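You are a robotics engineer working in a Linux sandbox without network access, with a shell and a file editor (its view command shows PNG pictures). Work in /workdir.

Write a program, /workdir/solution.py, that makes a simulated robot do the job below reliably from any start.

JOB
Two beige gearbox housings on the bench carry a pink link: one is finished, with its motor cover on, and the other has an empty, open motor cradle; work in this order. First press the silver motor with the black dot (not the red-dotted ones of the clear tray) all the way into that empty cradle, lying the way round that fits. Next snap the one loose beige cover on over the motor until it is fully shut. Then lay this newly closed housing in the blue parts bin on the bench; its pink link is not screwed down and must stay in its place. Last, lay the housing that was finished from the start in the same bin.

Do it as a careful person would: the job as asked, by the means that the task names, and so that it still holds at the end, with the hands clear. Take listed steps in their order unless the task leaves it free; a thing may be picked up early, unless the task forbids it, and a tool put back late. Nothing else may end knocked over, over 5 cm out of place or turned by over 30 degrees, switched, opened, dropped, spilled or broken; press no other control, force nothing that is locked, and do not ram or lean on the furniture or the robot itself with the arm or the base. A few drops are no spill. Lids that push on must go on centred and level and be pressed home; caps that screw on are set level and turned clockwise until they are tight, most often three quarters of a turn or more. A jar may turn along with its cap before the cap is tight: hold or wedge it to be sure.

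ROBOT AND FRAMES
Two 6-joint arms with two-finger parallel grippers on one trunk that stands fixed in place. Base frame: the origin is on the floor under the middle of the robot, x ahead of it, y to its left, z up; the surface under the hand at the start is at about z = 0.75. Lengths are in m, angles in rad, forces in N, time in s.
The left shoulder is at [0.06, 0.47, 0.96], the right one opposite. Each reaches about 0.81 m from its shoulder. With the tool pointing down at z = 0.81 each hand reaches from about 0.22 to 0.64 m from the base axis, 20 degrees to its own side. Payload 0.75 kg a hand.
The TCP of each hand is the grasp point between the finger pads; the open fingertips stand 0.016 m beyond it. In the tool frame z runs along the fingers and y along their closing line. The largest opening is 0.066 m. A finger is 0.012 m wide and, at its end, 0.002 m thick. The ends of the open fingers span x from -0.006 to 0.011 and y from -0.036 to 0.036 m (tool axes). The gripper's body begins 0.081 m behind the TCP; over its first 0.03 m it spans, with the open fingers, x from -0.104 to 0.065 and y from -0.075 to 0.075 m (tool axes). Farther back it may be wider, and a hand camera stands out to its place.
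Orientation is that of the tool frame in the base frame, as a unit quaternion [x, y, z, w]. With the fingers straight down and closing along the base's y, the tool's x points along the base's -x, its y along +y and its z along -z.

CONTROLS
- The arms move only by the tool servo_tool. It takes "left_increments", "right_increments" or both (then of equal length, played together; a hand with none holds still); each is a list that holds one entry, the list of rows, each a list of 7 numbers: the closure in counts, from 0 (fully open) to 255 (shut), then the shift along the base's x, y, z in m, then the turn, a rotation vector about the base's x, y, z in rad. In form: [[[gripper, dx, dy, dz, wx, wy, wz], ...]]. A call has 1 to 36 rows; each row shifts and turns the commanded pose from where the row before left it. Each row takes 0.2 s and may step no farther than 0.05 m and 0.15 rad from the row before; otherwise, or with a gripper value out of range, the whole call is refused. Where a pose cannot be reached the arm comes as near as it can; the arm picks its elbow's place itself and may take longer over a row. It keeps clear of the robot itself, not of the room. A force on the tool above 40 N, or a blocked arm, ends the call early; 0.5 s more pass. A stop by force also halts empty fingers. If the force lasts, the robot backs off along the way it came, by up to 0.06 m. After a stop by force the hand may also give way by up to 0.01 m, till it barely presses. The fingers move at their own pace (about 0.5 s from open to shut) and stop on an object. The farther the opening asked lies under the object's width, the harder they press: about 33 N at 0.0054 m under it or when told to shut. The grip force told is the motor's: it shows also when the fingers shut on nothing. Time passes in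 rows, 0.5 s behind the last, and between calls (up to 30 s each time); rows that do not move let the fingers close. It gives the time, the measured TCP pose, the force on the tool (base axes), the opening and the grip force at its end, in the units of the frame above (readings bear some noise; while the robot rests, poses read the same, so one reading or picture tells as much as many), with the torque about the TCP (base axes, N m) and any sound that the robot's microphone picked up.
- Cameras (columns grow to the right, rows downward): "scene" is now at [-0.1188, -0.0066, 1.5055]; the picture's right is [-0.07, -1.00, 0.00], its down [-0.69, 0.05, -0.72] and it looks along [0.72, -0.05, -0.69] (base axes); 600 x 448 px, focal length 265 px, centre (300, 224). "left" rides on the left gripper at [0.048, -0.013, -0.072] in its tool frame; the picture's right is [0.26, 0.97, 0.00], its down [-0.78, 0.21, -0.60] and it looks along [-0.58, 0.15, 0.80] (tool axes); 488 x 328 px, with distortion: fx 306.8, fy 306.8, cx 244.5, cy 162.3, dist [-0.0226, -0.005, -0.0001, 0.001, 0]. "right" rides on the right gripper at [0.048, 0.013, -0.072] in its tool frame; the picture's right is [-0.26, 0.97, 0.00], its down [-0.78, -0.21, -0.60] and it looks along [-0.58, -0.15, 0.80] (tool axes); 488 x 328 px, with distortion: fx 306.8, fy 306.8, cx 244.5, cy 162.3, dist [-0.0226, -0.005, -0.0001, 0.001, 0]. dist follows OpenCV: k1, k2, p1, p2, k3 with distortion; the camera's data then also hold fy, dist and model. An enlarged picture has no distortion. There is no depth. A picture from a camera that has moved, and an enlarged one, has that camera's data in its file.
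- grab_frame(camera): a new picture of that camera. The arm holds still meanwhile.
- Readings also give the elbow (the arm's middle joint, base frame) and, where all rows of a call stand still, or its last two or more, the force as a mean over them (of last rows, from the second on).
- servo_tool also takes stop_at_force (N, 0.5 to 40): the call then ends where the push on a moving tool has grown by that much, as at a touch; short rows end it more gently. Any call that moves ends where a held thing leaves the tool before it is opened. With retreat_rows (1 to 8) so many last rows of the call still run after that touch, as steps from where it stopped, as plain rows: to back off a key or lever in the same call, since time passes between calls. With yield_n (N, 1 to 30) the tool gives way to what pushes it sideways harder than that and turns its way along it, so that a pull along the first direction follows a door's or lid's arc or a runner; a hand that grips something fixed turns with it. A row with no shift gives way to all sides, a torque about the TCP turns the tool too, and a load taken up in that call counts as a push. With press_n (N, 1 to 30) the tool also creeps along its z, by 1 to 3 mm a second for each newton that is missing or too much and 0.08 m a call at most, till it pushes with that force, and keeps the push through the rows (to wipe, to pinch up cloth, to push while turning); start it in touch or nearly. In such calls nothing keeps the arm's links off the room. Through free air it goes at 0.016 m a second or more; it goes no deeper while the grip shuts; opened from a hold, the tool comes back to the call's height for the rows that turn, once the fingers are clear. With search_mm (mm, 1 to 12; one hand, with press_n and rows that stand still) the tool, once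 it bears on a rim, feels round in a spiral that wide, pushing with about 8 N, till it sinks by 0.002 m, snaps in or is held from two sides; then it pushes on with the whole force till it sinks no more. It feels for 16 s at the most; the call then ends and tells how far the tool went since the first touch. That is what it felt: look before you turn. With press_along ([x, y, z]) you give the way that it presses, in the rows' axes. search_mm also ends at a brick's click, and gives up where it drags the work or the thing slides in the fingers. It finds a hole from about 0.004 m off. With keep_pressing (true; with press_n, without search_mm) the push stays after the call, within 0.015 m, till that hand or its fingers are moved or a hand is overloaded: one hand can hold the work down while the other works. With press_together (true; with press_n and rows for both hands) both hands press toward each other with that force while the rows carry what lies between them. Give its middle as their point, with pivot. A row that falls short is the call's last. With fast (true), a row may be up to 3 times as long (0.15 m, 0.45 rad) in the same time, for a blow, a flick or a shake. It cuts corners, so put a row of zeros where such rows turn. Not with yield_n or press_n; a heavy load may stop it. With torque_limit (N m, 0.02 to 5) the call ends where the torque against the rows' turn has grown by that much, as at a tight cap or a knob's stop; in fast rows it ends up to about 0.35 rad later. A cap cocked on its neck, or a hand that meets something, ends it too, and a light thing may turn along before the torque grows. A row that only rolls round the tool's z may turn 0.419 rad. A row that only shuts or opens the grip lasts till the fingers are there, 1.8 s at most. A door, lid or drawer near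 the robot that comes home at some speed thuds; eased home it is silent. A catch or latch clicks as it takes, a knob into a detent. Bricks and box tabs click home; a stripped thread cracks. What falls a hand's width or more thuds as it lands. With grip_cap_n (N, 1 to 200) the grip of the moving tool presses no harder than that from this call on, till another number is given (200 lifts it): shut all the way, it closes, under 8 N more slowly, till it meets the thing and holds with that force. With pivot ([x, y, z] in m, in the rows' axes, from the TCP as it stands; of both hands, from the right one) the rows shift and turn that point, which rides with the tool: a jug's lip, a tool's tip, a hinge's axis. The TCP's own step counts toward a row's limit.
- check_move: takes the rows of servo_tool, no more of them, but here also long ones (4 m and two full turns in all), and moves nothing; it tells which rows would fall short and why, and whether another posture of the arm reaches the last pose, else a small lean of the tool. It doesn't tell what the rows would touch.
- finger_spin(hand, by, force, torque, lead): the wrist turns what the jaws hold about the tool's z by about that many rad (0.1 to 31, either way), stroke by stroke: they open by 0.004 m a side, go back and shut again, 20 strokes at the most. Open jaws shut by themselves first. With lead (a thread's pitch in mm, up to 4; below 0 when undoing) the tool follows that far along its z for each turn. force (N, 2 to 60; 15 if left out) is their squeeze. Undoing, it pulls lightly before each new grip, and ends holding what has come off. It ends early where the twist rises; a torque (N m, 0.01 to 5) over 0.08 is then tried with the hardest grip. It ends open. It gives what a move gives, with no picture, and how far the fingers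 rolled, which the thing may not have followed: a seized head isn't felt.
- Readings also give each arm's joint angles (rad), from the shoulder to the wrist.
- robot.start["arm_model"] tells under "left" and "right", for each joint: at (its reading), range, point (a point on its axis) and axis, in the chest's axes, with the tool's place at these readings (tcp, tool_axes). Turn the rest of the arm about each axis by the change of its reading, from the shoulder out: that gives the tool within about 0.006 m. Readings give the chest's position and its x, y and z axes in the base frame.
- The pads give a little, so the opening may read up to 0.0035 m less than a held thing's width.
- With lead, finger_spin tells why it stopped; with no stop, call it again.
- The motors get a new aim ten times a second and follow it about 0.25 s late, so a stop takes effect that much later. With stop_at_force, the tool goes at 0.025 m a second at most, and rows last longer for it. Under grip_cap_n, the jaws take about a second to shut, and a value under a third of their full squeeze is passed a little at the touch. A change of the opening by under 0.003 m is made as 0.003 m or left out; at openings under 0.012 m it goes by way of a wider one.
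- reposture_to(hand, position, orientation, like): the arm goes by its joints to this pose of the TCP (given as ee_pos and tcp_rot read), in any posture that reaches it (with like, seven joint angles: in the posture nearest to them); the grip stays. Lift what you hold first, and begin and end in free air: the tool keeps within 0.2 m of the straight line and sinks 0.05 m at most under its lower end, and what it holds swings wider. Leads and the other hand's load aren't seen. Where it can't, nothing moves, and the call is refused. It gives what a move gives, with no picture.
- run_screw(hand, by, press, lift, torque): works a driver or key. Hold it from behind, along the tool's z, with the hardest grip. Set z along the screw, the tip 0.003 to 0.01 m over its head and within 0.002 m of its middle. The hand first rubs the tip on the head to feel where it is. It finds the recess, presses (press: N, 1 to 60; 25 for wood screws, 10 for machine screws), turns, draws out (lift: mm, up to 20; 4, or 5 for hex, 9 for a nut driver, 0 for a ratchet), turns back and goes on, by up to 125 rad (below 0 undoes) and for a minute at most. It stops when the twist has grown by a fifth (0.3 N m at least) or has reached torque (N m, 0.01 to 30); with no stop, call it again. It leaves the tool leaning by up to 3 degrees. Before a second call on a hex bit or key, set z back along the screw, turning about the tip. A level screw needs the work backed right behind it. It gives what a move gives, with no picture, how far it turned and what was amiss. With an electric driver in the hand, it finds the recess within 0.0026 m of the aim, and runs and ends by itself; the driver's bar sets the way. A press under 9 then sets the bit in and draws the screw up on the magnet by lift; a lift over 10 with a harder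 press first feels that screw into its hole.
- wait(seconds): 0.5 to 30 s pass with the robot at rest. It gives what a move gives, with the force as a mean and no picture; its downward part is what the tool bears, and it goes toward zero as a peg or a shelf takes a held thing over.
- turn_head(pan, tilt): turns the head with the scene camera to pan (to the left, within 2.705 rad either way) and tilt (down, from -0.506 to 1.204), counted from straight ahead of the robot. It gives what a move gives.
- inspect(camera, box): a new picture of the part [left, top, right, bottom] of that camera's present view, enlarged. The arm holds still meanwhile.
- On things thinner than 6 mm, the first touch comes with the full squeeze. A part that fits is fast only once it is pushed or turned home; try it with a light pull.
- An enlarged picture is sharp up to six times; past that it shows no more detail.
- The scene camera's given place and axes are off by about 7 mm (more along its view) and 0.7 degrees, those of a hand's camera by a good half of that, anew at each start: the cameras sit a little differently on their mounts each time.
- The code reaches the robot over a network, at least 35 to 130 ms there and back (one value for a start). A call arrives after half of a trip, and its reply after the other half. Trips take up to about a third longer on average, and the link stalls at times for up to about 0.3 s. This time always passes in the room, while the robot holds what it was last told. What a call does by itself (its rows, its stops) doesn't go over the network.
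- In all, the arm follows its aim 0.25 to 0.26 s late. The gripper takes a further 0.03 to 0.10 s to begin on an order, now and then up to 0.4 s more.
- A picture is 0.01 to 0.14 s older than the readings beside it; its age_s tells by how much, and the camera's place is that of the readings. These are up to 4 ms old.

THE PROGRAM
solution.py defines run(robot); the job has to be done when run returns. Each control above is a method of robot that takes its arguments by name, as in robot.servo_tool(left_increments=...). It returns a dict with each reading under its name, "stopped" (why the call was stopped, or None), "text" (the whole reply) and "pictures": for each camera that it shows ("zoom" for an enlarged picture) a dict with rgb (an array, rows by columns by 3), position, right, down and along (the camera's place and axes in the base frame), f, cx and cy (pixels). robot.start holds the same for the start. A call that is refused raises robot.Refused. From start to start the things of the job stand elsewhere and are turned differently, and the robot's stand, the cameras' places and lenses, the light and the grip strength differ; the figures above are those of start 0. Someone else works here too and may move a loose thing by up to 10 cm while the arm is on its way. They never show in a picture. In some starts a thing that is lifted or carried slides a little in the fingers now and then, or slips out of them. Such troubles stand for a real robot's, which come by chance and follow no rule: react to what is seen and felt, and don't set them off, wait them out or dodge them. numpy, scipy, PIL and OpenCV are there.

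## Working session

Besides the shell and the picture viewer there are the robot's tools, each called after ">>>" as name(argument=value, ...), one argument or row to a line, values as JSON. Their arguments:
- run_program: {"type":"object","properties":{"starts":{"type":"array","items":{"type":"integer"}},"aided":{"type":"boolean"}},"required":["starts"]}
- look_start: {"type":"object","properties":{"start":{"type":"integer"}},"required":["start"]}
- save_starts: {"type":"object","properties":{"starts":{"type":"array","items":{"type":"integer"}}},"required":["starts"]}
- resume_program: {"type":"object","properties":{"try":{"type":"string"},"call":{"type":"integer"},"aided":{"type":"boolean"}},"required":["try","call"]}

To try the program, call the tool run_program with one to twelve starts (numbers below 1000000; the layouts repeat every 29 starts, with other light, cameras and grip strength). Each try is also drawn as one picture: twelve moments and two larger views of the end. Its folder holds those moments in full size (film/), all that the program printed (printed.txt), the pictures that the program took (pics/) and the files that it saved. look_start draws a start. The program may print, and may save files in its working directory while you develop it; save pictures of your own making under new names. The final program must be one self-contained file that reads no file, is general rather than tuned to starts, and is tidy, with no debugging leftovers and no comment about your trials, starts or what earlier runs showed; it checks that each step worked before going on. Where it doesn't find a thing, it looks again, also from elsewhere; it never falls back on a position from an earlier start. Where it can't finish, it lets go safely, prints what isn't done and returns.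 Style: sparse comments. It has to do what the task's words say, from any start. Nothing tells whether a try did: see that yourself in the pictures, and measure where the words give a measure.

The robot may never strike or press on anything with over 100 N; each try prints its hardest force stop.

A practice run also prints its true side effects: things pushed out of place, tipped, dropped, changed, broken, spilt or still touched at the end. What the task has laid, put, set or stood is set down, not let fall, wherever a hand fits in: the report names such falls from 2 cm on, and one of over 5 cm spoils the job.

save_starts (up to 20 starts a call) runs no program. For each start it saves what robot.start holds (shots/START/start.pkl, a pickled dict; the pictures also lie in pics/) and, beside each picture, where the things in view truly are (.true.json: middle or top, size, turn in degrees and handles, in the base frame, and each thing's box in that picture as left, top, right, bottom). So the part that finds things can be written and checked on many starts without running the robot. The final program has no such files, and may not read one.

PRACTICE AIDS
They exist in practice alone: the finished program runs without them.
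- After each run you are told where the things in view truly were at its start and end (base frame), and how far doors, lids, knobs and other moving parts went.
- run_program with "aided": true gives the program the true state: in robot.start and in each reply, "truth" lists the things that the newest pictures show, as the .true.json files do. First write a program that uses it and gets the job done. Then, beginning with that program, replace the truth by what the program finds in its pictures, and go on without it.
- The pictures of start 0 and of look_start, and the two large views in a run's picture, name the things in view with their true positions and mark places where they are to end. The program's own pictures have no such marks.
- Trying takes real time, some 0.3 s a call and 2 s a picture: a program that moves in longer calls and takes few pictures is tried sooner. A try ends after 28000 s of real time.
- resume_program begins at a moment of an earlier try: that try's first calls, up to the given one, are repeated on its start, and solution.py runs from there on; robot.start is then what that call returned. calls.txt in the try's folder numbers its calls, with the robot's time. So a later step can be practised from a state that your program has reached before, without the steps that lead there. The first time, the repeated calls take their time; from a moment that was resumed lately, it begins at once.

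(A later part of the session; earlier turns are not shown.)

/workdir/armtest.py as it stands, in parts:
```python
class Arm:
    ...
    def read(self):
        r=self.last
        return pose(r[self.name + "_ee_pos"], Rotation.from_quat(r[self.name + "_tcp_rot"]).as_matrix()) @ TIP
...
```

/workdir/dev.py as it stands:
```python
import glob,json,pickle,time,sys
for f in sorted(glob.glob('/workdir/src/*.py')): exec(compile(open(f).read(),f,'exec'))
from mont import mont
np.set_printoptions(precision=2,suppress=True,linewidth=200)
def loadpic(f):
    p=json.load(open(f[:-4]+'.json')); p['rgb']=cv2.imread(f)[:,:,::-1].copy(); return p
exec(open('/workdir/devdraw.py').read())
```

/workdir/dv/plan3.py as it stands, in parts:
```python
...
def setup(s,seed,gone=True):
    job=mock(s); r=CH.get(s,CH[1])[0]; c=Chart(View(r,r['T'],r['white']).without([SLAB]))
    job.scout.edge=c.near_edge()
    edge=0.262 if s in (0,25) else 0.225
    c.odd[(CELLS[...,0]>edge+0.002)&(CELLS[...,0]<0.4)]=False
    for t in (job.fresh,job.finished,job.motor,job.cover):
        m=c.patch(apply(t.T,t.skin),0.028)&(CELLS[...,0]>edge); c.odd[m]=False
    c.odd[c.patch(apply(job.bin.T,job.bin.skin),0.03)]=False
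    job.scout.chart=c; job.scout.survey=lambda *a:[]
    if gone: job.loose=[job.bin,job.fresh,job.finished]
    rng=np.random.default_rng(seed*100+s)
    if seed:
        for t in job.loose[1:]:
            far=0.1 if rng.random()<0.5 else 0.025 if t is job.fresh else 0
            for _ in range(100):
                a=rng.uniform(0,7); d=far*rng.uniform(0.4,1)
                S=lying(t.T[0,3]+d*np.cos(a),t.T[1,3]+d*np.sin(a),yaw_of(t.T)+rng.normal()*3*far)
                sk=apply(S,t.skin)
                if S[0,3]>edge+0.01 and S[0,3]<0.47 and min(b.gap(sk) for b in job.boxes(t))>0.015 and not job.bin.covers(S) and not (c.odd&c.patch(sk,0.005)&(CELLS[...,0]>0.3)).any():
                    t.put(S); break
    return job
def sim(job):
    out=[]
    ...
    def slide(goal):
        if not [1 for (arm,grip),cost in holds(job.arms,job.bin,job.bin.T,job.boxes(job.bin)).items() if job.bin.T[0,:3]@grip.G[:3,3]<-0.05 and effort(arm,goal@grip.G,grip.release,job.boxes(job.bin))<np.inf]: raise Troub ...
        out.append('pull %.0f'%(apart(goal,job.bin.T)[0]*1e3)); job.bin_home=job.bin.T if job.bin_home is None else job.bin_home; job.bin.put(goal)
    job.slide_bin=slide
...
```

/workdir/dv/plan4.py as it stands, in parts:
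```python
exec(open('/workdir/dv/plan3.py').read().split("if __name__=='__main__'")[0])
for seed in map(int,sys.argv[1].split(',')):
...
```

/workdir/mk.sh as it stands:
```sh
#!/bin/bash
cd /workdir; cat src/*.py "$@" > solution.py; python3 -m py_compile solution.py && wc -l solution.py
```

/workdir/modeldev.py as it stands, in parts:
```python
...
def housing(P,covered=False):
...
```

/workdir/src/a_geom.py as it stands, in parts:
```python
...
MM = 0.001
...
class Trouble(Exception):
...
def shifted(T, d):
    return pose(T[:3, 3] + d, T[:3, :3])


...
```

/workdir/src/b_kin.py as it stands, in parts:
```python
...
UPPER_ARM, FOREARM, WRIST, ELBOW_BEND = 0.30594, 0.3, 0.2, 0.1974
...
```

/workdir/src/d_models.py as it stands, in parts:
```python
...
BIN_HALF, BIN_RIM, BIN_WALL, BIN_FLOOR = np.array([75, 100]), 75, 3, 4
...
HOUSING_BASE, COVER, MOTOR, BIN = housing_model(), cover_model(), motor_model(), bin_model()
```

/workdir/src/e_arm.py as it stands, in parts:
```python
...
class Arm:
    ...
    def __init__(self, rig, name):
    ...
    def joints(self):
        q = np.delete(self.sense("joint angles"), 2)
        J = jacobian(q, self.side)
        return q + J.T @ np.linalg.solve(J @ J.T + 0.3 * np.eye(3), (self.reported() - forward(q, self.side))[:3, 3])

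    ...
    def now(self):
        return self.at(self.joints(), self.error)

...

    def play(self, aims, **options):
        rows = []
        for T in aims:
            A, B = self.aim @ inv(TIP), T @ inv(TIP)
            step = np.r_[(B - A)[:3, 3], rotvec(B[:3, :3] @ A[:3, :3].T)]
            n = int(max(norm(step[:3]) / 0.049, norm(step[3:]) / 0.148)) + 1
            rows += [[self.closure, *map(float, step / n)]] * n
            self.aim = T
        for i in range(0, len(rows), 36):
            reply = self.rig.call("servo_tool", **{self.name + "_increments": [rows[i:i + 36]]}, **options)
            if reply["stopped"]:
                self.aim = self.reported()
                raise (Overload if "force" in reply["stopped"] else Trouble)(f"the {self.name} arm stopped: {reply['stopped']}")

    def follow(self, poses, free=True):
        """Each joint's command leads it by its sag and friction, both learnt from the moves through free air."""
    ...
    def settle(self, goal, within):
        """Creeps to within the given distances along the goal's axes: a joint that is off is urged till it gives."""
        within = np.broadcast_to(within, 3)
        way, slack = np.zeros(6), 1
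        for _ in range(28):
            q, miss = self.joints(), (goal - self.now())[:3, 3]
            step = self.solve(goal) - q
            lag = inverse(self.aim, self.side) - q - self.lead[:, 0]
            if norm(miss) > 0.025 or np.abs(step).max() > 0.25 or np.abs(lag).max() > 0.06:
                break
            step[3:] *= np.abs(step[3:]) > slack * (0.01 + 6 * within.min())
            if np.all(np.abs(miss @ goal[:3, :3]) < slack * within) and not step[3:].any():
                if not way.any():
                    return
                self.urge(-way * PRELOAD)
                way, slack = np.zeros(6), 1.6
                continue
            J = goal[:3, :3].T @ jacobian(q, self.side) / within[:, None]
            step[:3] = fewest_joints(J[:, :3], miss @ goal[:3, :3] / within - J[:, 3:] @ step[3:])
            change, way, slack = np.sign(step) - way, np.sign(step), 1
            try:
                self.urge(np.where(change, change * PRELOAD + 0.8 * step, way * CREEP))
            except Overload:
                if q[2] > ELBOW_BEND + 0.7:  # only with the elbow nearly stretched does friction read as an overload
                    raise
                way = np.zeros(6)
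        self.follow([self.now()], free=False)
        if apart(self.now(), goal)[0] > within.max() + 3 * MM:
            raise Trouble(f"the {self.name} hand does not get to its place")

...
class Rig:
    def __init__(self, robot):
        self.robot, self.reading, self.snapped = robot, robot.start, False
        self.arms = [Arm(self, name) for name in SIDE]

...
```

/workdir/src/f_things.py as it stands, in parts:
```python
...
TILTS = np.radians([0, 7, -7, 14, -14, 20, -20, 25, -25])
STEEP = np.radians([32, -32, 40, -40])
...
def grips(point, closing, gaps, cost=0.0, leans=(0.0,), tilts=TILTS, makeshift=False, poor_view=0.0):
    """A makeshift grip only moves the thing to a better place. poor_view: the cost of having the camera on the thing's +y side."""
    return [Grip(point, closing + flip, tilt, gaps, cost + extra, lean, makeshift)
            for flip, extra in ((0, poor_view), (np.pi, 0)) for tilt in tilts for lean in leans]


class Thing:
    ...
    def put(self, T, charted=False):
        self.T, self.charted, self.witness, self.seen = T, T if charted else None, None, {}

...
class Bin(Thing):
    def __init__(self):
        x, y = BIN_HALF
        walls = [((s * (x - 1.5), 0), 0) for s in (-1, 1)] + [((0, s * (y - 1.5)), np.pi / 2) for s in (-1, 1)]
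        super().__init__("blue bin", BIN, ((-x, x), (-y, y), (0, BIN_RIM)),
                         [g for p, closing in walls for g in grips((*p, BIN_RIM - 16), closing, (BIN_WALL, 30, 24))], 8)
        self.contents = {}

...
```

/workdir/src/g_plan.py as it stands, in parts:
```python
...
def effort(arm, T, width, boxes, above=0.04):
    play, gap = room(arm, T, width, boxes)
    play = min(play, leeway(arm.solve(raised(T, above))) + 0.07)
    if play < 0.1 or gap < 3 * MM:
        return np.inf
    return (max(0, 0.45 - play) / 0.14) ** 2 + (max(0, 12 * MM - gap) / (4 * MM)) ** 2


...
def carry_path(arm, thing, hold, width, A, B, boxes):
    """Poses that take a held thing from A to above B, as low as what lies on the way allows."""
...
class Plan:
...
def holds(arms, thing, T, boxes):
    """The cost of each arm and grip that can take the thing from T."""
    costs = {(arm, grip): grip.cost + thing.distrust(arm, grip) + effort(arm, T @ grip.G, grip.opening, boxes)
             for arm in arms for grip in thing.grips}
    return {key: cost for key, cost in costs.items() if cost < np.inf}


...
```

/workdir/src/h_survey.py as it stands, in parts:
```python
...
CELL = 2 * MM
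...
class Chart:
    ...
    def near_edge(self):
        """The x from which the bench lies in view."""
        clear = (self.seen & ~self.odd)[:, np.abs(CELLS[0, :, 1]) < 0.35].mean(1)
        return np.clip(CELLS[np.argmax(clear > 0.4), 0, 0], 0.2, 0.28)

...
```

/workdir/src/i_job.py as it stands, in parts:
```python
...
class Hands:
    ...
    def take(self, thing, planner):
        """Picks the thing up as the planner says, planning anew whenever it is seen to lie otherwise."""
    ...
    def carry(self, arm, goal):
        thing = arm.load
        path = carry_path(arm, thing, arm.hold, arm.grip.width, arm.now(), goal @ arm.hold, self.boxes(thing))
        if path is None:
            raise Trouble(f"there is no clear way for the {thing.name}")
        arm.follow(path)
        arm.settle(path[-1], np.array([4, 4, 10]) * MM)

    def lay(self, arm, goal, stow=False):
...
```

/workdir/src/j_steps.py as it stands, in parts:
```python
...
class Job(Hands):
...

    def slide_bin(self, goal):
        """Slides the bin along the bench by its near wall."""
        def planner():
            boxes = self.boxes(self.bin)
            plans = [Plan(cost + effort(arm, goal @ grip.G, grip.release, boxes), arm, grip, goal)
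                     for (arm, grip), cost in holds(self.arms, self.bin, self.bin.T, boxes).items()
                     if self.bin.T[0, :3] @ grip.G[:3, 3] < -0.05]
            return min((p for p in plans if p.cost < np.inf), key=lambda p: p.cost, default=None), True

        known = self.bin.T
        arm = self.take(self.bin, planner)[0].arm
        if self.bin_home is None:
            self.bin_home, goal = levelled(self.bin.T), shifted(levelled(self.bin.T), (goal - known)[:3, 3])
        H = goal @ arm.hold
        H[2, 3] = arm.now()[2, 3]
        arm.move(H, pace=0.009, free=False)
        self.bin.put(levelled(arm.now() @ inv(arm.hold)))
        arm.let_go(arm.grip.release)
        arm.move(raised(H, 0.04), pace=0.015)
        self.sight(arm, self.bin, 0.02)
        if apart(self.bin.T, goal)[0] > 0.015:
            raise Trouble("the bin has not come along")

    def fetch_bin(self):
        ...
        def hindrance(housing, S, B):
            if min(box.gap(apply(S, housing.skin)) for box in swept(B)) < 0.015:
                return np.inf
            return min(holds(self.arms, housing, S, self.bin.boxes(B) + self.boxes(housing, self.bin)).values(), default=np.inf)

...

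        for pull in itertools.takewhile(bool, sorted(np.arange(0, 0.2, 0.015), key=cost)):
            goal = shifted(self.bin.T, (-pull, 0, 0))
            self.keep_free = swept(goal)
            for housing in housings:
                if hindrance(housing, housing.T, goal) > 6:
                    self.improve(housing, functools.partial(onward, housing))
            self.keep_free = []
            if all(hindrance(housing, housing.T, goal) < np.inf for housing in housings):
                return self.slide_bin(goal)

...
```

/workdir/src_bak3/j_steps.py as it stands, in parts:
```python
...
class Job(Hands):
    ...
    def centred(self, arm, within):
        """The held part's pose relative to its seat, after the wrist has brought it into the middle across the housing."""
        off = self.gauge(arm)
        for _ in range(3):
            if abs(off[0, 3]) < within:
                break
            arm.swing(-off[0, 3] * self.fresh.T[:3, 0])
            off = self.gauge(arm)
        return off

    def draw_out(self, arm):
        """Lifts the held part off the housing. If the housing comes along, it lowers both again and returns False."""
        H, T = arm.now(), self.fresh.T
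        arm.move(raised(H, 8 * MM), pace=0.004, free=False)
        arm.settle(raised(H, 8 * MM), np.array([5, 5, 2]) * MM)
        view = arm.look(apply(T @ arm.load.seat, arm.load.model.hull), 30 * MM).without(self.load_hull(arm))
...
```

```bash
cd /workdir && python3 - <<'E'
def sub(p,*pairs):
    s=open(p).read()
    for a,b in pairs:
        assert s.count(a)==1,(p,a,s.count(a)); s=s.replace(a,b)
    open(p,'w').write(s)
sub('src/f_things.py',('''        walls = [((s * (x - 1.5), 0), 0) for s in (-1, 1)] + [((0, s * (y - 1.5)), np.pi / 2) for s in (-1, 1)]
        super().__init__("blue bin", BIN, ((-x, x), (-y, y), (0, BIN_RIM)),
                         [g for p, closing in walls for g in grips((*p, BIN_RIM - 16), closing, (BIN_WALL, 30, 24))], 8)
''','''        by_walls = [g for s in (-1, 1) for aside in (0, -22, 22)
                    for point, closing in (((s * (x - 1.5), aside), 0), ((aside, s * (y - 1.5)), np.pi / 2))
                    for g in grips((*point, BIN_RIM - 16), closing, (BIN_WALL, 30, 24), abs(aside) / 5, tilts=np.r_[TILTS, STEEP[:2]])]
        super().__init__("blue bin", BIN, ((-x, x), (-y, y), (0, BIN_RIM)), by_walls, 8)
'''))
sub('src/e_arm.py',('''                if q[2] > ELBOW_BEND + 0.7:  # only with the elbow nearly stretched does friction read as an overload
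''','''                if not self.stretched():
'''),('''    def play(self, aims, **options):''','''    def stretched(self):
        """With the elbow nearly stretched, the joints' friction alone can read as an overload."""
        return self.joints()[2] < ELBOW_BEND + 0.7

    def play(self, aims, **options):'''))
sub('src/i_job.py',('''        path = carry_path(arm, thing, arm.hold, arm.grip.width, arm.now(), goal @ arm.hold, self.boxes(thing))
        if path is None:
            raise Trouble(f"there is no clear way for the {thing.name}")
        arm.follow(path)
        arm.settle(path[-1], np.array([4, 4, 10]) * MM)
''','''        for _ in range(3):
            path = carry_path(arm, thing, arm.hold, arm.grip.width, arm.now(), goal @ arm.hold, self.boxes(thing))
            if path is None:
                break
            try:
                arm.follow(path)
                return arm.settle(path[-1], np.array([4, 4, 10]) * MM)
            except Overload:
                if not arm.stretched():
                    raise
        raise Trouble(f"there is no clear way for the {thing.name}")
'''))
sub('src/j_steps.py',('''    def slide_bin(self, goal):
        """Slides the bin along the bench by its near wall."""
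        def planner():
            boxes = self.boxes(self.bin)
            plans = [Plan(cost + effort(arm, goal @ grip.G, grip.release, boxes), arm, grip, goal)
                     for (arm, grip), cost in holds(self.arms, self.bin, self.bin.T, boxes).items()
                     if self.bin.T[0, :3] @ grip.G[:3, 3] < -0.05]
            return min((p for p in plans if p.cost < np.inf), key=lambda p: p.cost, default=None), True

        known = self.bin.T
        arm = self.take(self.bin, planner)[0].arm
''','''    def plan_slide(self, goal):
        boxes = self.boxes(self.bin)
        plans = [Plan(cost + effort(arm, goal @ grip.G, grip.release, boxes), arm, grip, goal)
                 for (arm, grip), cost in holds(self.arms, self.bin, self.bin.T, boxes).items()
                 if self.bin.T[0, :3] @ grip.G[:3, 3] < -0.05]
        return min((p for p in plans if p.cost < np.inf), key=lambda p: p.cost, default=None)

    def slide_bin(self, goal):
        """Slides the bin along the bench by its near wall."""
        known = self.bin.T
        arm = self.take(self.bin, lambda: (self.plan_slide(goal), True))[0].arm
'''),('''            if all(hindrance(housing, housing.T, goal) < np.inf for housing in housings):
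''','''            if all(hindrance(housing, housing.T, goal) < np.inf for housing in housings) and self.plan_slide(goal):
'''))
sub('dv/plan3.py',('''    return job
def sim''','''    if seed>=10:
        d=np.array([rng.choice([-0.02,0.03]),rng.choice([-0.02,0.02]),0])
        for a in job.arms: a.error[6:]=d*rng.uniform(0,0.6)
        for t in job.loose: t.put(shifted(t.T,d*t.T[0,3]/0.55))
        k=np.round(d[:2]*0.5/CELL).astype(int); c.odd=np.roll(c.odd,k,(0,1)); job.scout.edge=c.near_edge()
    return job
def sim'''),("        out.append('pull %.0f'%(","        p=job.plan_slide(goal); out.append('%s %.1f'%(p.arm.name[0],p.cost)); out.append('pull %.0f'%("))
E
sed -n '/def slide_bin/,/def fetch_bin/p' src/j_steps.py; export OMP_NUM_THREADS=1 OPENBLAS_NUM_THREADS=1; (timeout 575 python3 dv/plan3.py 10,12 > /tmp/p1.txt 2>&1 &  timeout 575 python3 dv/plan3.py 11,13 > /tmp/p2.txt 2>&1; wait); wc -l /tmp/p1.txt /tmp/p2.txt; cat /tmp/p1.txt /tmp/p2.txt | grep -E '!|FAILED|Error|^(0|14|15|25)/' | cut -c1-250
```

```text
    def slide_bin(self, goal):
        """Slides the bin along the bench by its near wall."""
        known = self.bin.T
        arm = self.take(self.bin, lambda: (self.plan_slide(goal), True))[0].arm
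        if self.bin_home is None:
            self.bin_home, goal = levelled(self.bin.T), shifted(levelled(self.bin.T), (goal - known)[:3, 3])
        H = goal @ arm.hold
        H[2, 3] = arm.now()[2, 3]
        arm.move(H, pace=0.009, free=False)
        self.bin.put(levelled(arm.now() @ inv(arm.hold)))
        arm.let_go(arm.grip.release)
        arm.move(raised(H, 0.04), pace=0.015)
        self.sight(arm, self.bin, 0.02)
        if apart(self.bin.T, goal)[0] > 0.015:
            raise Trouble("the bin has not come along")

    def fetch_bin(self):
  25 /tmp/p1.txt
  45 /tmp/p2.txt
  70 total
0/10 (312 -143 128) (329 131 122): l 3.2 | pull 105 | hou:r 6.0 t0(330 -50 -120) | hou:l 4.5 t14 | fin:l 3.9 t0 18s
14/10 (228 -112 44) (332 228 -97): l 5.2 | pull 150 | hou:r 3.0 t7 | fin:l 3.3 t0 5s
15/10 (265 -244 96) (376 236 -143): r 12.0 | pull 195 | hou:r 2.3 t7 | fin:l 5.0 t0 5s
0/11 (350 -68 121) (315 69 119): l 17.3 | pull 135 | hou:r 10.4 t0(370 -50 -150) | hou:l 8.8 t-14 | fin:l 5.6 t7 13s
14/11 (325 -139 21) (332 228 -97): l 5.2 | pull 105 | hou:r 4.7 t7 | fin:l 5.5 t0 5s
15/11 (267 -235 79) (313 185 -106): r 5.1 | pull 195 | hou:r 2.3 t7 | fin:l 3.0 t0 5s
25/11 (321 -118 58) (412 93 -14): r 0.4 | pull 90 | hou:r 2.3 t0 | fin:l 7.8 t0(330 50 0) | fin:r 6.7 t14 18s
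0/13 (337 -112 114) (329 131 122): l 1.8 | pull 105 | hou:r 4.7 t0(330 -50 -120) | hou:l 3.5 t14 | fin:l 3.3 t0 15s
14/13 (357 -100 41) (332 254 -97): hou:r 3.8 t0(370 -150 -90) | l 2.5 | pull 180 | hou:r 2.7 t7 | fin:l 2.7 t0 26s
15/13 (299 -177 90) (434 252 -86): l 9.9 | pull 195 | hou:r 2.7 t7 | fin:l 2.8 t0 4s
```

```bash
cd /workdir; tail -3 /tmp/p1.txt | cut -c1-250; echo; cat /tmp/p1.txt /tmp/p2.txt | awk '{t=$NF; sub("s","",t); if (t+0>35) print}' | cut -c1-260; pgrep -fa plan3; grep -c "def plan_slide\|def stretched" src/j_steps.py src/e_arm.py
```

```text
22/10 (301 -152 -172) (323 178 -100): r 0.0 | pull 30 | hou:r 2.4 t7 | fin:l 11.1 t0(290 100 0) | fin:r 9.6 t20 33s
23/10 (380 -164 58) (246 193 11): hou:r 2.5 t0(370 -200 90) | fin:l 9.2 t0(290 200 30) | r 1.5 | pull 165 | hou:r 1.9 t0 | fin:l 6.7 t14 56s
24/10 (311 -19 174) (287 374 -26): hou:l 5.6 t7(330 250 150) | l 0.3 | pull 135 | hou:l 1.5 t0 | fin:l 6.4 t14 28s

3/10 (317 -85 -18) (279 82 27): hou:r 3.7 t0(290 -100 0) | r 1.1 | pull 90 | hou:r 3.3 t7 | fin:r 9.2 t14 36s
12/10 (349 -113 3) (251 236 -160): fin:l 11.2 t25(290 150 -150) | l 0.2 | pull 90 | hou:r 5.1 t0(290 -50 0) | hou:l 4.1 t-7 | fin:l 4.1 t0 41s
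16/10 (298 -160 45) (311 95 180): fin:l 3.3 t0(370 250 180) | l 0.2 | pull 195 | hou:r 4.8 t14 | fin:l 2.4 t0 45s
23/10 (380 -164 58) (246 193 11): hou:r 2.5 t0(370 -200 90) | fin:l 9.2 t0(290 200 30) | r 1.5 | pull 165 | hou:r 1.9 t0 | fin:l 6.7 t14 56s
22/11 (241 -182 -178) (323 178 -100): hou:r 9.1 t7(330 -250 150) | r 0.0 | pull 90 | hou:r 1.4 t0 | fin:l 9.1 t0(290 100 0) | fin:r 7.6 t14 39s
src/j_steps.py:1
src/e_arm.py:1
```

```bash
cd /workdir && awk '{t=$NF; sub("s","",t); s+=t} END{print s}' /tmp/p1.txt; export OMP_NUM_THREADS=1 OPENBLAS_NUM_THREADS=1; (timeout 400 python3 dv/plan3.py 10 25 26 27 28 > /tmp/p1.txt 2>&1 &  timeout 400 python3 dv/plan3.py 12,14,15 0 15 25 > /tmp/p2.txt 2>&1; wait); cat /tmp/p1.txt /tmp/p2.txt | cut -c1-250
```

```text
569
25/10 (350 -124 58) (399 2 -12): hou:r 3.1 t0(370 -250 120) | fin:l 9.8 t7(330 100 0) | r 3.5 | pull 195 | hou:r 1.4 t0 | fin:r 7.5 t14 48s
26/10 (350 -146 105) (338 231 -135): l 1.9 | pull 135 | hou:r 5.6 t0(330 -50 60) | hou:l 4.3 t14 | fin:l 4.1 t0 16s
27/10 (316 -248 -138) (386 302 95): l 0.5 | pull 165 | hou:r 6.2 t14 | fin:l 3.0 t0 5s
28/10 (292 -92 -62) (333 66 -2): r 3.6 | pull 120 | hou:r 3.6 t7 | fin:l 12.0 t14(290 50 0) | fin:r 8.8 t14 15s
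0/12 (367 -115 122) (310 163 117): l 12.1 | pull 195 | hou:r 8.3 t0(370 -50 -90) | hou:l 6.8 t14 | fin:l 2.6 t0 14s
15/12 (255 -154 74) (399 242 -99): r 12.1 | pull 195 | hou:r 2.4 t7 | fin:l 4.3 t0 5s
25/12 (361 -124 63) (417 80 -11): hou:r 3.1 t0(370 -250 120) | r 4.0 | pull 195 | hou:r 1.5 t0 | fin:r 10.6 t14 30s
0/14 (382 -100 102) (368 205 159): l 9.9 | pull 135 | hou:r 5.4 t0(330 -0 0) | hou:l 3.6 t-7 | fin:l 6.8 t14 15s
15/14 (228 -146 80) (313 185 -106): r 4.3 | pull 180 | hou:r 2.1 t0 | fin:l 3.4 t0 5s
25/14 (425 -153 69) (489 104 -22): hou:r 3.5 t0(370 -300 120) | r 2.8 | pull 195 | hou:r 1.4 t0 | fin:l 8.5 t7(330 50 0) | fin:r 5.1 t7 30s
0/15 (408 -88 137) (362 50 73): l 9.4 | pull 120 | hou:r 6.7 t0(370 -50 -120) | hou:l 5.6 t14 | fin:l 5.2 t7 13s
15/15 (318 -156 73) (343 209 -106): l 11.0 | pull 195 | hou:r 3.1 t7 | fin:l 2.9 t0 5s
25/15 (313 -114 57) (296 32 -26): r 0.6 | pull 90 | hou:r 2.9 t7 | fin:r 8.9 t-7 5s
```

```bash
cd /workdir && ./mk.sh dbg.py
```

```text
1994 solution.py
```

>>> run_program(
  starts=[102,131,107,108,109,98],
)

```text
start 102: the program ran to its end; ended at 778 s after 509 calls; force stops 0; side effects: none; picture: runs/046_start102/film.png
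truly, at the start (base frame, m): black-dotted motor middle [0.447, -0.157, 0.757], turned -34.0 degrees; motor cradle of the housing with a loose link top [0.248, -0.17, 0.752], turned 78.0 degrees; housing with a loose link middle [0.287, -0.162, 0.761], turned 78.0 degrees; pin bin top [0.577, -0.003, 0.754], turned 5.0 degrees; closed motor housing middle [0.324, 0.194, 0.761], turned -106.0 degrees; crank link middle [0.336, 0.177, 0.767], turned -106.0 degrees; motor cover middle [0.365, 0.185, 0.767], turned -106.0 degrees; washer-head screw middle [0.338, 0.187, 0.766], turned -106.0 degrees; motor cover middle [0.42, 0.05, 0.756], turned 90.0 degrees; toy motor middle [0.363, 0.2, 0.759], turned -106.0 degrees; crank link middle [0.274, -0.145, 0.767], turned 78.0 degrees; bare housing middle [0.561, 0.196, 0.761], turned 81.0 degrees; pin bin middle [0.577, -0.003, 0.787], turned 5.0 degrees; reject dish middle [0.54, -0.215, 0.762], turned 90.0 degrees; marker pen middle [0.61, -0.22, 0.759], turned 102.0 degrees; screw tray middle [0.615, 0.325, 0.758], turned 93.0 degrees
truly, at the end (base frame, m): black-dotted motor middle [0.611, -0.025, 0.763], turned -84.0 degrees; motor cradle of the housing with a loose link top [0.611, -0.025, 0.756], turned -85.0 degrees; housing with a loose link middle [0.577, -0.044, 0.765], turned -85.0 degrees; pin bin top [0.576, -0.007, 0.754], turned 5.0 degrees; closed motor housing middle [0.571, 0.032, 0.765], turned -86.0 degrees; bare housing middle [0.559, 0.448, 0.761], turned 94.0 degrees; bare housing middle [0.564, 0.515, 0.761], turned 87.0 degrees; parts scale middle [0.595, -0.42, 0.759], turned 90.0 degrees; reject dish middle [0.54, -0.215, 0.762], turned 90.0 degrees; rubber stamp middle [0.65, -0.57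, 0.789], turned -180.0 degrees; screw tray middle [0.615, 0.325, 0.758], turned 93.0 degrees; ink pad middle [0.576, -0.675, 0.758], turned 90.0 degrees; screwdriver power supply middle [0.58, 0.74, 0.78], turned 90.0 degrees; marker pen middle [0.61, -0.22, 0.759], turned 102.0 degrees; parts scale tare button middle [0.681, -0.365, 0.769], slid to -0.0 (shut 0.0, open 0.002); bare housing middle [0.561, 0.196, 0.761], turned 81.0 degrees
truly, parts that move: parts scale tare button slides from 0 (shut) to 2 (open) mm: -0 at the start, -0 to -0 on the way, -0 at the end

start 131: the program ran to its end; ended at 486 s after 310 calls; force stops 0; side effects: none; picture: runs/046_start131/film.png
truly, at the start (base frame, m): black-dotted motor middle [0.447, -0.157, 0.757], turned -34.0 degrees; motor cradle of the housing with a loose link top [0.248, -0.17, 0.752], turned 77.0 degrees; housing with a loose link middle [0.287, -0.162, 0.761], turned 77.0 degrees; pin bin top [0.577, -0.003, 0.754], turned 5.0 degrees; closed motor housing middle [0.324, 0.194, 0.761], turned -106.0 degrees; crank link middle [0.336, 0.177, 0.767], turned -106.0 degrees; motor cover middle [0.365, 0.185, 0.767], turned -106.0 degrees; washer-head screw middle [0.338, 0.187, 0.766], turned -106.0 degrees; toy motor middle [0.363, 0.199, 0.759], turned -106.0 degrees; motor cover middle [0.42, 0.05, 0.756], turned 90.0 degrees; reject dish middle [0.54, -0.215, 0.762], turned 90.0 degrees; bare housing middle [0.561, 0.196, 0.761], turned 81.0 degrees; pin bin middle [0.577, -0.003, 0.787], turned 5.0 degrees; marker pen middle [0.61, -0.22, 0.759], turned 102.0 degrees; parts scale middle [0.595, -0.42, 0.759], turned 90.0 degrees; parts scale tare button middle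 [0.681, -0.365, 0.769], slid to -0.0 (shut 0.0, open 0.002)
truly, at the end (base frame, m): black-dotted motor middle [0.612, -0.025, 0.763], turned -85.0 degrees; motor cradle of the housing with a loose link top [0.612, -0.025, 0.756], turned -85.0 degrees; housing with a loose link middle [0.577, -0.044, 0.765], turned -85.0 degrees; pin bin top [0.576, -0.007, 0.754], turned 5.0 degrees; closed motor housing middle [0.571, 0.024, 0.765], turned -85.0 degrees; bare housing middle [0.559, 0.447, 0.761], turned 94.0 degrees; bare housing middle [0.564, 0.515, 0.761], turned 87.0 degrees; parts scale middle [0.595, -0.42, 0.759], turned 90.0 degrees; reject dish middle [0.54, -0.215, 0.762], turned 90.0 degrees; rubber stamp middle [0.65, -0.57, 0.789], turned -180.0 degrees; screw tray middle [0.615, 0.325, 0.758], turned 93.0 degrees; ink pad middle [0.575, -0.675, 0.758], turned 90.0 degrees; parts scale tare button middle [0.681, -0.365, 0.769], slid to -0.0 (shut 0.0, open 0.002); screwdriver power supply middle [0.58, 0.74, 0.78], turned 90.0 degrees; marker pen middle [0.61, -0.22, 0.759], turned 102.0 degrees; bare housing middle [0.561, 0.196, 0.761], turned 81.0 degrees
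truly, parts that move: parts scale tare button slides from 0 (shut) to 2 (open) mm: -0 at the start, -0 to -0 on the way, -0 at the end

start 107: the program ran to its end; ended at 512 s after 331 calls; force stops 0; side effects: none; picture: runs/046_start107/film.png
truly, at the start (base frame, m): black-dotted motor middle [0.408, 0.042, 0.757], turned 116.0 degrees; motor cradle of the housing with a loose link top [0.25, -0.002, 0.752], turned 30.0 degrees; housing with a loose link middle [0.282, -0.025, 0.761], turned 30.0 degrees; pin bin top [0.57, -0.01, 0.754], turned 90.0 degrees; closed motor housing middle [0.329, 0.171, 0.761], turned 175.0 degrees; motor cover middle [0.328, 0.13, 0.767], turned 175.0 degrees; toy motor middle [0.342, 0.134, 0.759], turned 175.0 degrees; motor cover middle [0.42, 0.1, 0.756], turned 90.0 degrees; pin bin middle [0.57, -0.01, 0.787], turned 90.0 degrees; reject dish middle [0.54, -0.165, 0.762], turned 90.0 degrees; bare housing middle [0.561, 0.246, 0.761], turned 81.0 degrees; marker pen middle [0.61, -0.17, 0.759], turned 102.0 degrees; screw tray middle [0.615, 0.375, 0.758], turned 93.0 degrees; bare housing middle [0.559, 0.497, 0.761], turned 94.0 degrees; toy motor middle [0.725, -0.119, 0.772], turned 92.0 degrees
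truly, at the end (base frame, m): black-dotted motor middle [0.549, -0.04, 0.763], turned -179.0 degrees; motor cradle of the housing with a loose link top [0.549, -0.04, 0.756], turned -179.0 degrees; housing with a loose link middle [0.533, -0.004, 0.765], turned -179.0 degrees; pin bin top [0.567, -0.004, 0.754], turned 91.0 degrees; closed motor housing middle [0.605, -0.006, 0.765], turned -179.0 degrees; bare housing middle [0.559, 0.497, 0.761], turned 94.0 degrees; bare housing middle [0.564, 0.565, 0.761], turned 87.0 degrees; parts scale middle [0.595, -0.37, 0.759], turned 90.0 degrees; screw tray middle [0.615, 0.375, 0.758], turned 93.0 degrees; ink pad middle [0.575, -0.625, 0.758], turned 90.0 degrees; bare housing middle [0.561, 0.246, 0.761], turned 81.0 degrees; rubber stamp middle [0.65, -0.52, 0.789], turned -180.0 degrees; reject dish middle [0.54, -0.165, 0.762], turned 90.0 degrees
truly, parts that move: parts scale tare button slides from 0 (shut) to 2 (open) mm: -0 at the start, -0 to -0 on the way, -0 at the end

start 108: the program ran to its end; ended at 540 s after 316 calls; force stops 0; side effects: none; picture: runs/046_start108/film.png
truly, at the start (base frame, m): black-dotted motor middle [0.28, -0.027, 0.757], turned 80.0 degrees; motor cradle of the housing with a loose link top [0.285, -0.175, 0.752], turned 171.0 degrees; housing with a loose link middle [0.275, -0.137, 0.761], turned 171.0 degrees; pin bin top [0.52, -0.06, 0.754], turned 90.0 degrees; closed motor housing middle [0.308, 0.105, 0.761], turned 179.0 degrees; motor cover middle [0.31, 0.064, 0.767], turned 179.0 degrees; motor cover middle [0.37, 0.05, 0.756], turned 90.0 degrees; bare housing middle [0.511, 0.196, 0.761], turned 81.0 degrees; pin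 bin middle [0.52, -0.06, 0.787], turned 90.0 degrees; reject dish middle [0.49, -0.215, 0.762], turned 90.0 degrees; screw tray middle [0.565, 0.325, 0.758], turned 93.0 degrees; marker pen middle [0.56, -0.22, 0.759], turned 102.0 degrees
truly, at the end (base frame, m): black-dotted motor middle [0.498, -0.098, 0.763], turned 180.0 degrees; motor cradle of the housing with a loose link top [0.498, -0.098, 0.756], turned 180.0 degrees; housing with a loose link middle [0.483, -0.062, 0.765], turned 180.0 degrees; pin bin top [0.519, -0.06, 0.754], turned 90.0 degrees; closed motor housing middle [0.555, -0.058, 0.765], turned 179.0 degrees; bare housing middle [0.509, 0.448, 0.761], turned 94.0 degrees; bare housing middle [0.514, 0.515, 0.761], turned 87.0 degrees; parts scale middle [0.545, -0.42, 0.759], turned 90.0 degrees; reject dish middle [0.49, -0.215, 0.762], turned 90.0 degrees; screw tray middle [0.565, 0.325, 0.758], turned 93.0 degrees; rubber stamp middle [0.6, -0.57, 0.789], turned -180.0 degrees; ink pad middle [0.526, -0.675, 0.758], turned 90.0 degrees; screwdriver power supply middle [0.53, 0.74, 0.78], turned 90.0 degrees; marker pen middle [0.56, -0.22, 0.759], turned 102.0 degrees; bare housing middle [0.511, 0.196, 0.761], turned 81.0 degrees; grease tin middle [0.68, 0.52, 0.76], turned 90.0 degrees
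truly, parts that move: parts scale tare button slides from 0 (shut) to 2 (open) mm: -0 at the start, -0 to -0 on the way, -0 at the end

start 109: the program ran to its end; ended at 606 s after 372 calls; force stops 0; side effects: none; picture: runs/046_start109/film.png
truly, at the start (base frame, m): black-dotted motor middle [0.32, 0.082, 0.757], turned -92.0 degrees; motor cradle of the housing with a loose link top [0.257, -0.185, 0.752], turned -169.0 degrees; housing with a loose link middle [0.235, -0.152, 0.761], turned -169.0 degrees; pin bin top [0.52, -0.06, 0.754], turned 90.0 degrees; closed motor housing middle [0.335, 0.187, 0.761], turned -100.0 degrees; crank link middle [0.224, -0.171, 0.767], turned -169.0 degrees; reject dish middle [0.49, -0.215, 0.762], turned 90.0 degrees; motor cover middle [0.37, 0.05, 0.756], turned 90.0 degrees; pin bin middle [0.52, -0.06, 0.787], turned 90.0 degrees; crank link middle [0.348, 0.171, 0.767], turned -100.0 degrees; motor cover middle [0.376, 0.182, 0.767], turned -100.0 degrees; toy motor middle [0.373, 0.196, 0.759], turned -100.0 degrees; marker pen middle [0.56, -0.22, 0.759], turned 102.0 degrees; bare housing middle [0.511, 0.196, 0.761], turned 81.0 degrees; toy motor middle [0.675, -0.169, 0.772], turned 92.0 degrees; toy motor middle [0.675, -0.194, 0.772], turned 91.0 degrees
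truly, at the end (base frame, m): black-dotted motor middle [0.499, -0.099, 0.763], turned -180.0 degrees; motor cradle of the housing with a loose link top [0.499, -0.099, 0.756], turned -180.0 degrees; housing with a loose link middle [0.484, -0.063, 0.765], turned -180.0 degrees; pin bin top [0.519, -0.06, 0.754], turned 90.0 degrees; closed motor housing middle [0.56, -0.06, 0.765], turned 1.0 degrees; bare housing middle [0.509, 0.447, 0.761], turned 94.0 degrees; bare housing middle [0.514, 0.515, 0.761], turned 87.0 degrees; parts scale middle [0.545, -0.42, 0.759], turned 90.0 degrees; screw tray middle [0.565, 0.325, 0.758], turned 93.0 degrees; rubber stamp middle [0.6, -0.57, 0.789], turned -180.0 degrees; ink pad middle [0.525, -0.675, 0.758], turned 90.0 degrees; reject dish middle [0.49, -0.215, 0.762], turned 90.0 degrees; bare housing middle [0.511, 0.196, 0.761], turned 81.0 degrees; screwdriver power supply middle [0.53, 0.74, 0.78], turned 90.0 degrees; marker pen middle [0.56, -0.22, 0.759], turned 102.0 degrees; grease tin middle [0.68, 0.52, 0.76], turned 90.0 degrees
truly, parts that move: parts scale tare button slides from 0 (shut) to 2 (open) mm: -0 at the start, -0 to -0 on the way, -0 at the end

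start 98: the program ran to its end; ended at 432 s after 285 calls; force stops 0; side effects: none; picture: runs/046_start98/film.png
truly, at the start (base frame, m): black-dotted motor middle [0.433, -0.057, 0.757], turned 69.0 degrees; motor cradle of the housing with a loose link top [0.395, -0.274, 0.752], turned 173.0 degrees; housing with a loose link middle [0.383, -0.237, 0.761], turned 173.0 degrees; pin bin top [0.571, 0.067, 0.754], turned 176.0 degrees; closed motor housing middle [0.288, 0.271, 0.761], turned -126.0 degrees; motor cover middle [0.42, 0.1, 0.756], turned 90.0 degrees; motor cover middle [0.323, 0.249, 0.767], turned -126.0 degrees; crank link middle [0.294, 0.251, 0.767], turned -126.0 degrees; washer-head screw middle [0.299, 0.26, 0.766], turned -126.0 degrees; toy motor middle [0.327, 0.263, 0.759], turned -126.0 degrees; pin bin middle [0.571, 0.067, 0.787], turned 176.0 degrees; crank link middle [0.368, -0.251, 0.767], turned 173.0 degrees; bare housing middle [0.561, 0.246, 0.761], turned 81.0 degrees; reject dish middle [0.54, -0.165, 0.762], turned 90.0 degrees
truly, at the end (base frame, m): black-dotted motor middle [0.6, 0.043, 0.763], turned -94.0 degrees; motor cradle of the housing with a loose link top [0.6, 0.043, 0.756], turned -94.0 degrees; housing with a loose link middle [0.563, 0.03, 0.765], turned -94.0 degrees; pin bin top [0.569, 0.064, 0.754], turned 176.0 degrees; closed motor housing middle [0.571, 0.099, 0.765], turned -94.0 degrees; bare housing middle [0.559, 0.498, 0.761], turned 94.0 degrees; bare housing middle [0.564, 0.565, 0.761], turned 87.0 degrees; parts scale middle [0.595, -0.37, 0.759], turned 90.0 degrees; screw tray middle [0.615, 0.375, 0.758], turned 93.0 degrees; ink pad middle [0.575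, -0.625, 0.758], turned 90.0 degrees; rubber stamp middle [0.65, -0.52, 0.789], turned -180.0 degrees; bare housing middle [0.561, 0.246, 0.761], turned 81.0 degrees; reject dish middle [0.54, -0.165, 0.762], turned 90.0 degrees; parts scale tare button middle [0.681, -0.315, 0.769], slid to -0.0 (shut 0.0, open 0.002); screwdriver power supply middle [0.58, 0.79, 0.78], turned 90.0 degrees
truly, parts that move: parts scale tare button slides from 0 (shut) to 2 (open) mm: -0 at the start, -0 to -0 on the way, -0 at the end
```

```bash
cd /workdir && python3 sm.py 102 131 107 108 109 98; grep -h "take blue\|slide_bin" runs/046_start102/log.txt runs/046_start131/log.txt | cut -c1-140
```

```text
== 102 778 s: 92:T-hou Lr 116:T-mot g(-1.4 0.5 7.2 y0.2) out out 
  171 seat_motor TROUBLE the motor sits too deep in the fingers v38 MOTOR 0.85/194 HOUSING_OPEN 0.65/208 rel(0.0228 756.2) Lr 222:T-hou Lr 244:T-mot 
  257 seat_motor TROUBLE the motor sits too deep in the fingers v52 MOTOR 0.92/209 HOUSING_OPEN 0.91/132 rel(0.0228 757.6) Lr 305:T-hou Lr 
  322 sight TROUBLE the motor is not where it was v62 MOTOR 0.13/245 348:T-mot g(-0.4 0.8 7.7 y-0.3) out out g(0.6 0.6 5.2 y-0.4) tips(11.8 24.3 763.5) rel(0.0228 765.9) ex-m(1.7 1.9 5.2 p17.8 0.98/228) out rel(0.0234 758.6) Lr 471:T-mot g(-0.4 0. 6.5 y-0.4) tips(12.9 25.0 764.4) rel(0.0228 764.7) ex-m(-0.1 -0. 0.8 p-0.2 0.95/222) <snap> ex-m(-0.1 0. -0.2 p0.1 0.97/256) 548:T-cov ex-c(-0.1 -0.1 -1. p-0.2 1.00/83) <snap> ex-c(-0.1 0.1 -0.9 p0.2 0.98/84) 626:T-blu slide 670:T-hou Lr 725:T-fin Ll 762:T-blu slide
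== 131 485 s: 98:T-hou Lr 133:T-mot g(-1.3 0.2 6.7 y0.8) tips(14.8 25.8 765.3) rel(0.0228 765.1) ex-m(0. 0.3 0.7 p0.3 0.93/324) <snap> ex-m(0.1 0.2 -0.7 p0.1 0.94/323) 213:T-cov Ll 242:T-cov ex-c(0.3 -0.2 -0.9 p0.4 0.99/73) <snap> ex-c(-0. 0.1 -0.8 p0.4 1.00/72) 320:T-blu slide 368:T-hou Lr 420:T-fin Ll 469:T-blu slide
== 107 512 s: 94:T-mot g(-1.8 0.3 7.2 y-0.2) out g(-0.7 0.2 5.5 y-0.3) tips(14.2 25.4 764.3) rel(0.0227 764.2) ex-m(0.1 0.1 0.3 p-0.3 0.94/294) <snap> ex-m(0. -0.2 -1.2 p-1.1 0.93/305) 198:T-cov ex-c(0.5 -0.4 -0.6 p-0.8 0.96/152) <snap> ex-c(0.3 -0.3 -0.5 p-1.1 0.98/153) 292:T-hou Lr 334:T-blu slide 363:T-hou Lr 417:T-fin Ll 494:T-blu slide
== 108 539 s: 111:T-mot 
  122 seat_motor TROUBLE the motor sits too deep in the fingers v28 MOTOR 0.81/195 HOUSING_OPEN 0.88/221 rel(0.0225 756.4) Lr 169:T-mot 
  188 seat_motor TROUBLE the motor sits too deep in the fingers v39 MOTOR 0.93/217 HOUSING_OPEN 0.84/77 rel(0.0225 755.7) Lr 258:T-hou Lr 286:T-mot g(0.7 0.2 5.7 y-0.4) tips(13.5 23.8 764.0) rel(0.0227 764.8) ex-m(-0.2 -0.1 0.8 p-0.3 0.98/237) <snap> ex-m(-0.1 0.1 -0.4 p-0. 0.97/252) 362:T-cov ex-c(0.4 0.1 -0.7 p0.1 0.94/80) <snap> ex-c(-0. 0.2 -1. p0.6 0.99/76) 415:T-blu slide 441:T-hou Lr 498:T-fin Lr 526:T-blu slide
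== 109 605 s: 98:T-hou Lr 149:T-mot rel(0.0228 757.0) Ll 178:T-mot g(0.3 -0.1 5.7 y0.4) tips(12.5 24.3 764.7) rel(0.0228 766.4) ex-m(0.1 0.3 0.5 p0.2 0.96/210) <snap> ex-m(0. 0.2 -0.5 p0.1 0.96/255) 270:T-cov ex-c(-0.3 -0.2 -0.9 p0.9 0.96/82) <snap> ex-c(-0.1 0. -0.7 p0.5 0.95/77) 353:T-blu slide 375:T-hou Lr 433:T-fin Ll 479:T-fin 
  481 stow_finished TROUBLE the right arm stopped: stopped in row 6 (right hand): the held thing left the tool; the  532:T-fin Lr 592:T-blu slide
== 98 432 s: 100:T-mot g(-0.6 0.1 6.4 y0.4) tips(14.4 25.4 765.3) rel(0.0227 765.3) ex-m(0.1 -0.1 0.3 p0.1 0.93/330) <snap> ex-m(0.1 0. -0.9 p0.1 0.95/316) 172:T-cov Ll 209:T-cov ex-c(-0. -0.1 -0.6 p-0.4 1.00/66) <snap> ex-c(0.1 -0.2 -0.6 p-0.5 1.00/65) 303:T-blu slide 338:T-hou Lr 384:T-fin Ll 416:T-blu slide
 626.7 take blue bin width 0.0026 hold (-73.1 -2.1 61.5 | 91.5 t25.6) 
 636.2 slide_bin (471.5 -21.3 750.0 | 4.5 t0.0) -> (462.2 -11.2 750.0 | 5.8 t0.0) 
 762.0 take blue bin width 0.0026 hold (-73.1 -0.1 59.2 | 91.8 t25.1) 
 771.2 slide_bin (596.8 -15.2 750.0 | 5.1 t0.0) -> (595.6 -18.5 750.0 | 5.0 t0.0) 
 320.7 take blue bin width 0.0028 hold (-72.7 -0.4 60.8 | 91.4 t24.7) 
 329.4 slide_bin (426.0 -14.5 750.0 | 4.5 t0.0) -> (432.8 -11.9 750.0 | 5.0 t0.0) 
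 469.0 take blue bin width 0.0028 hold (-72.9 -0.7 58.9 | 90.9 t24.9) 
 478.5 slide_bin (551.5 -15.5 750.0 | 4.7 t0.0) -> (549.6 -21.1 750.0 | 4.8 t0.0) 
```

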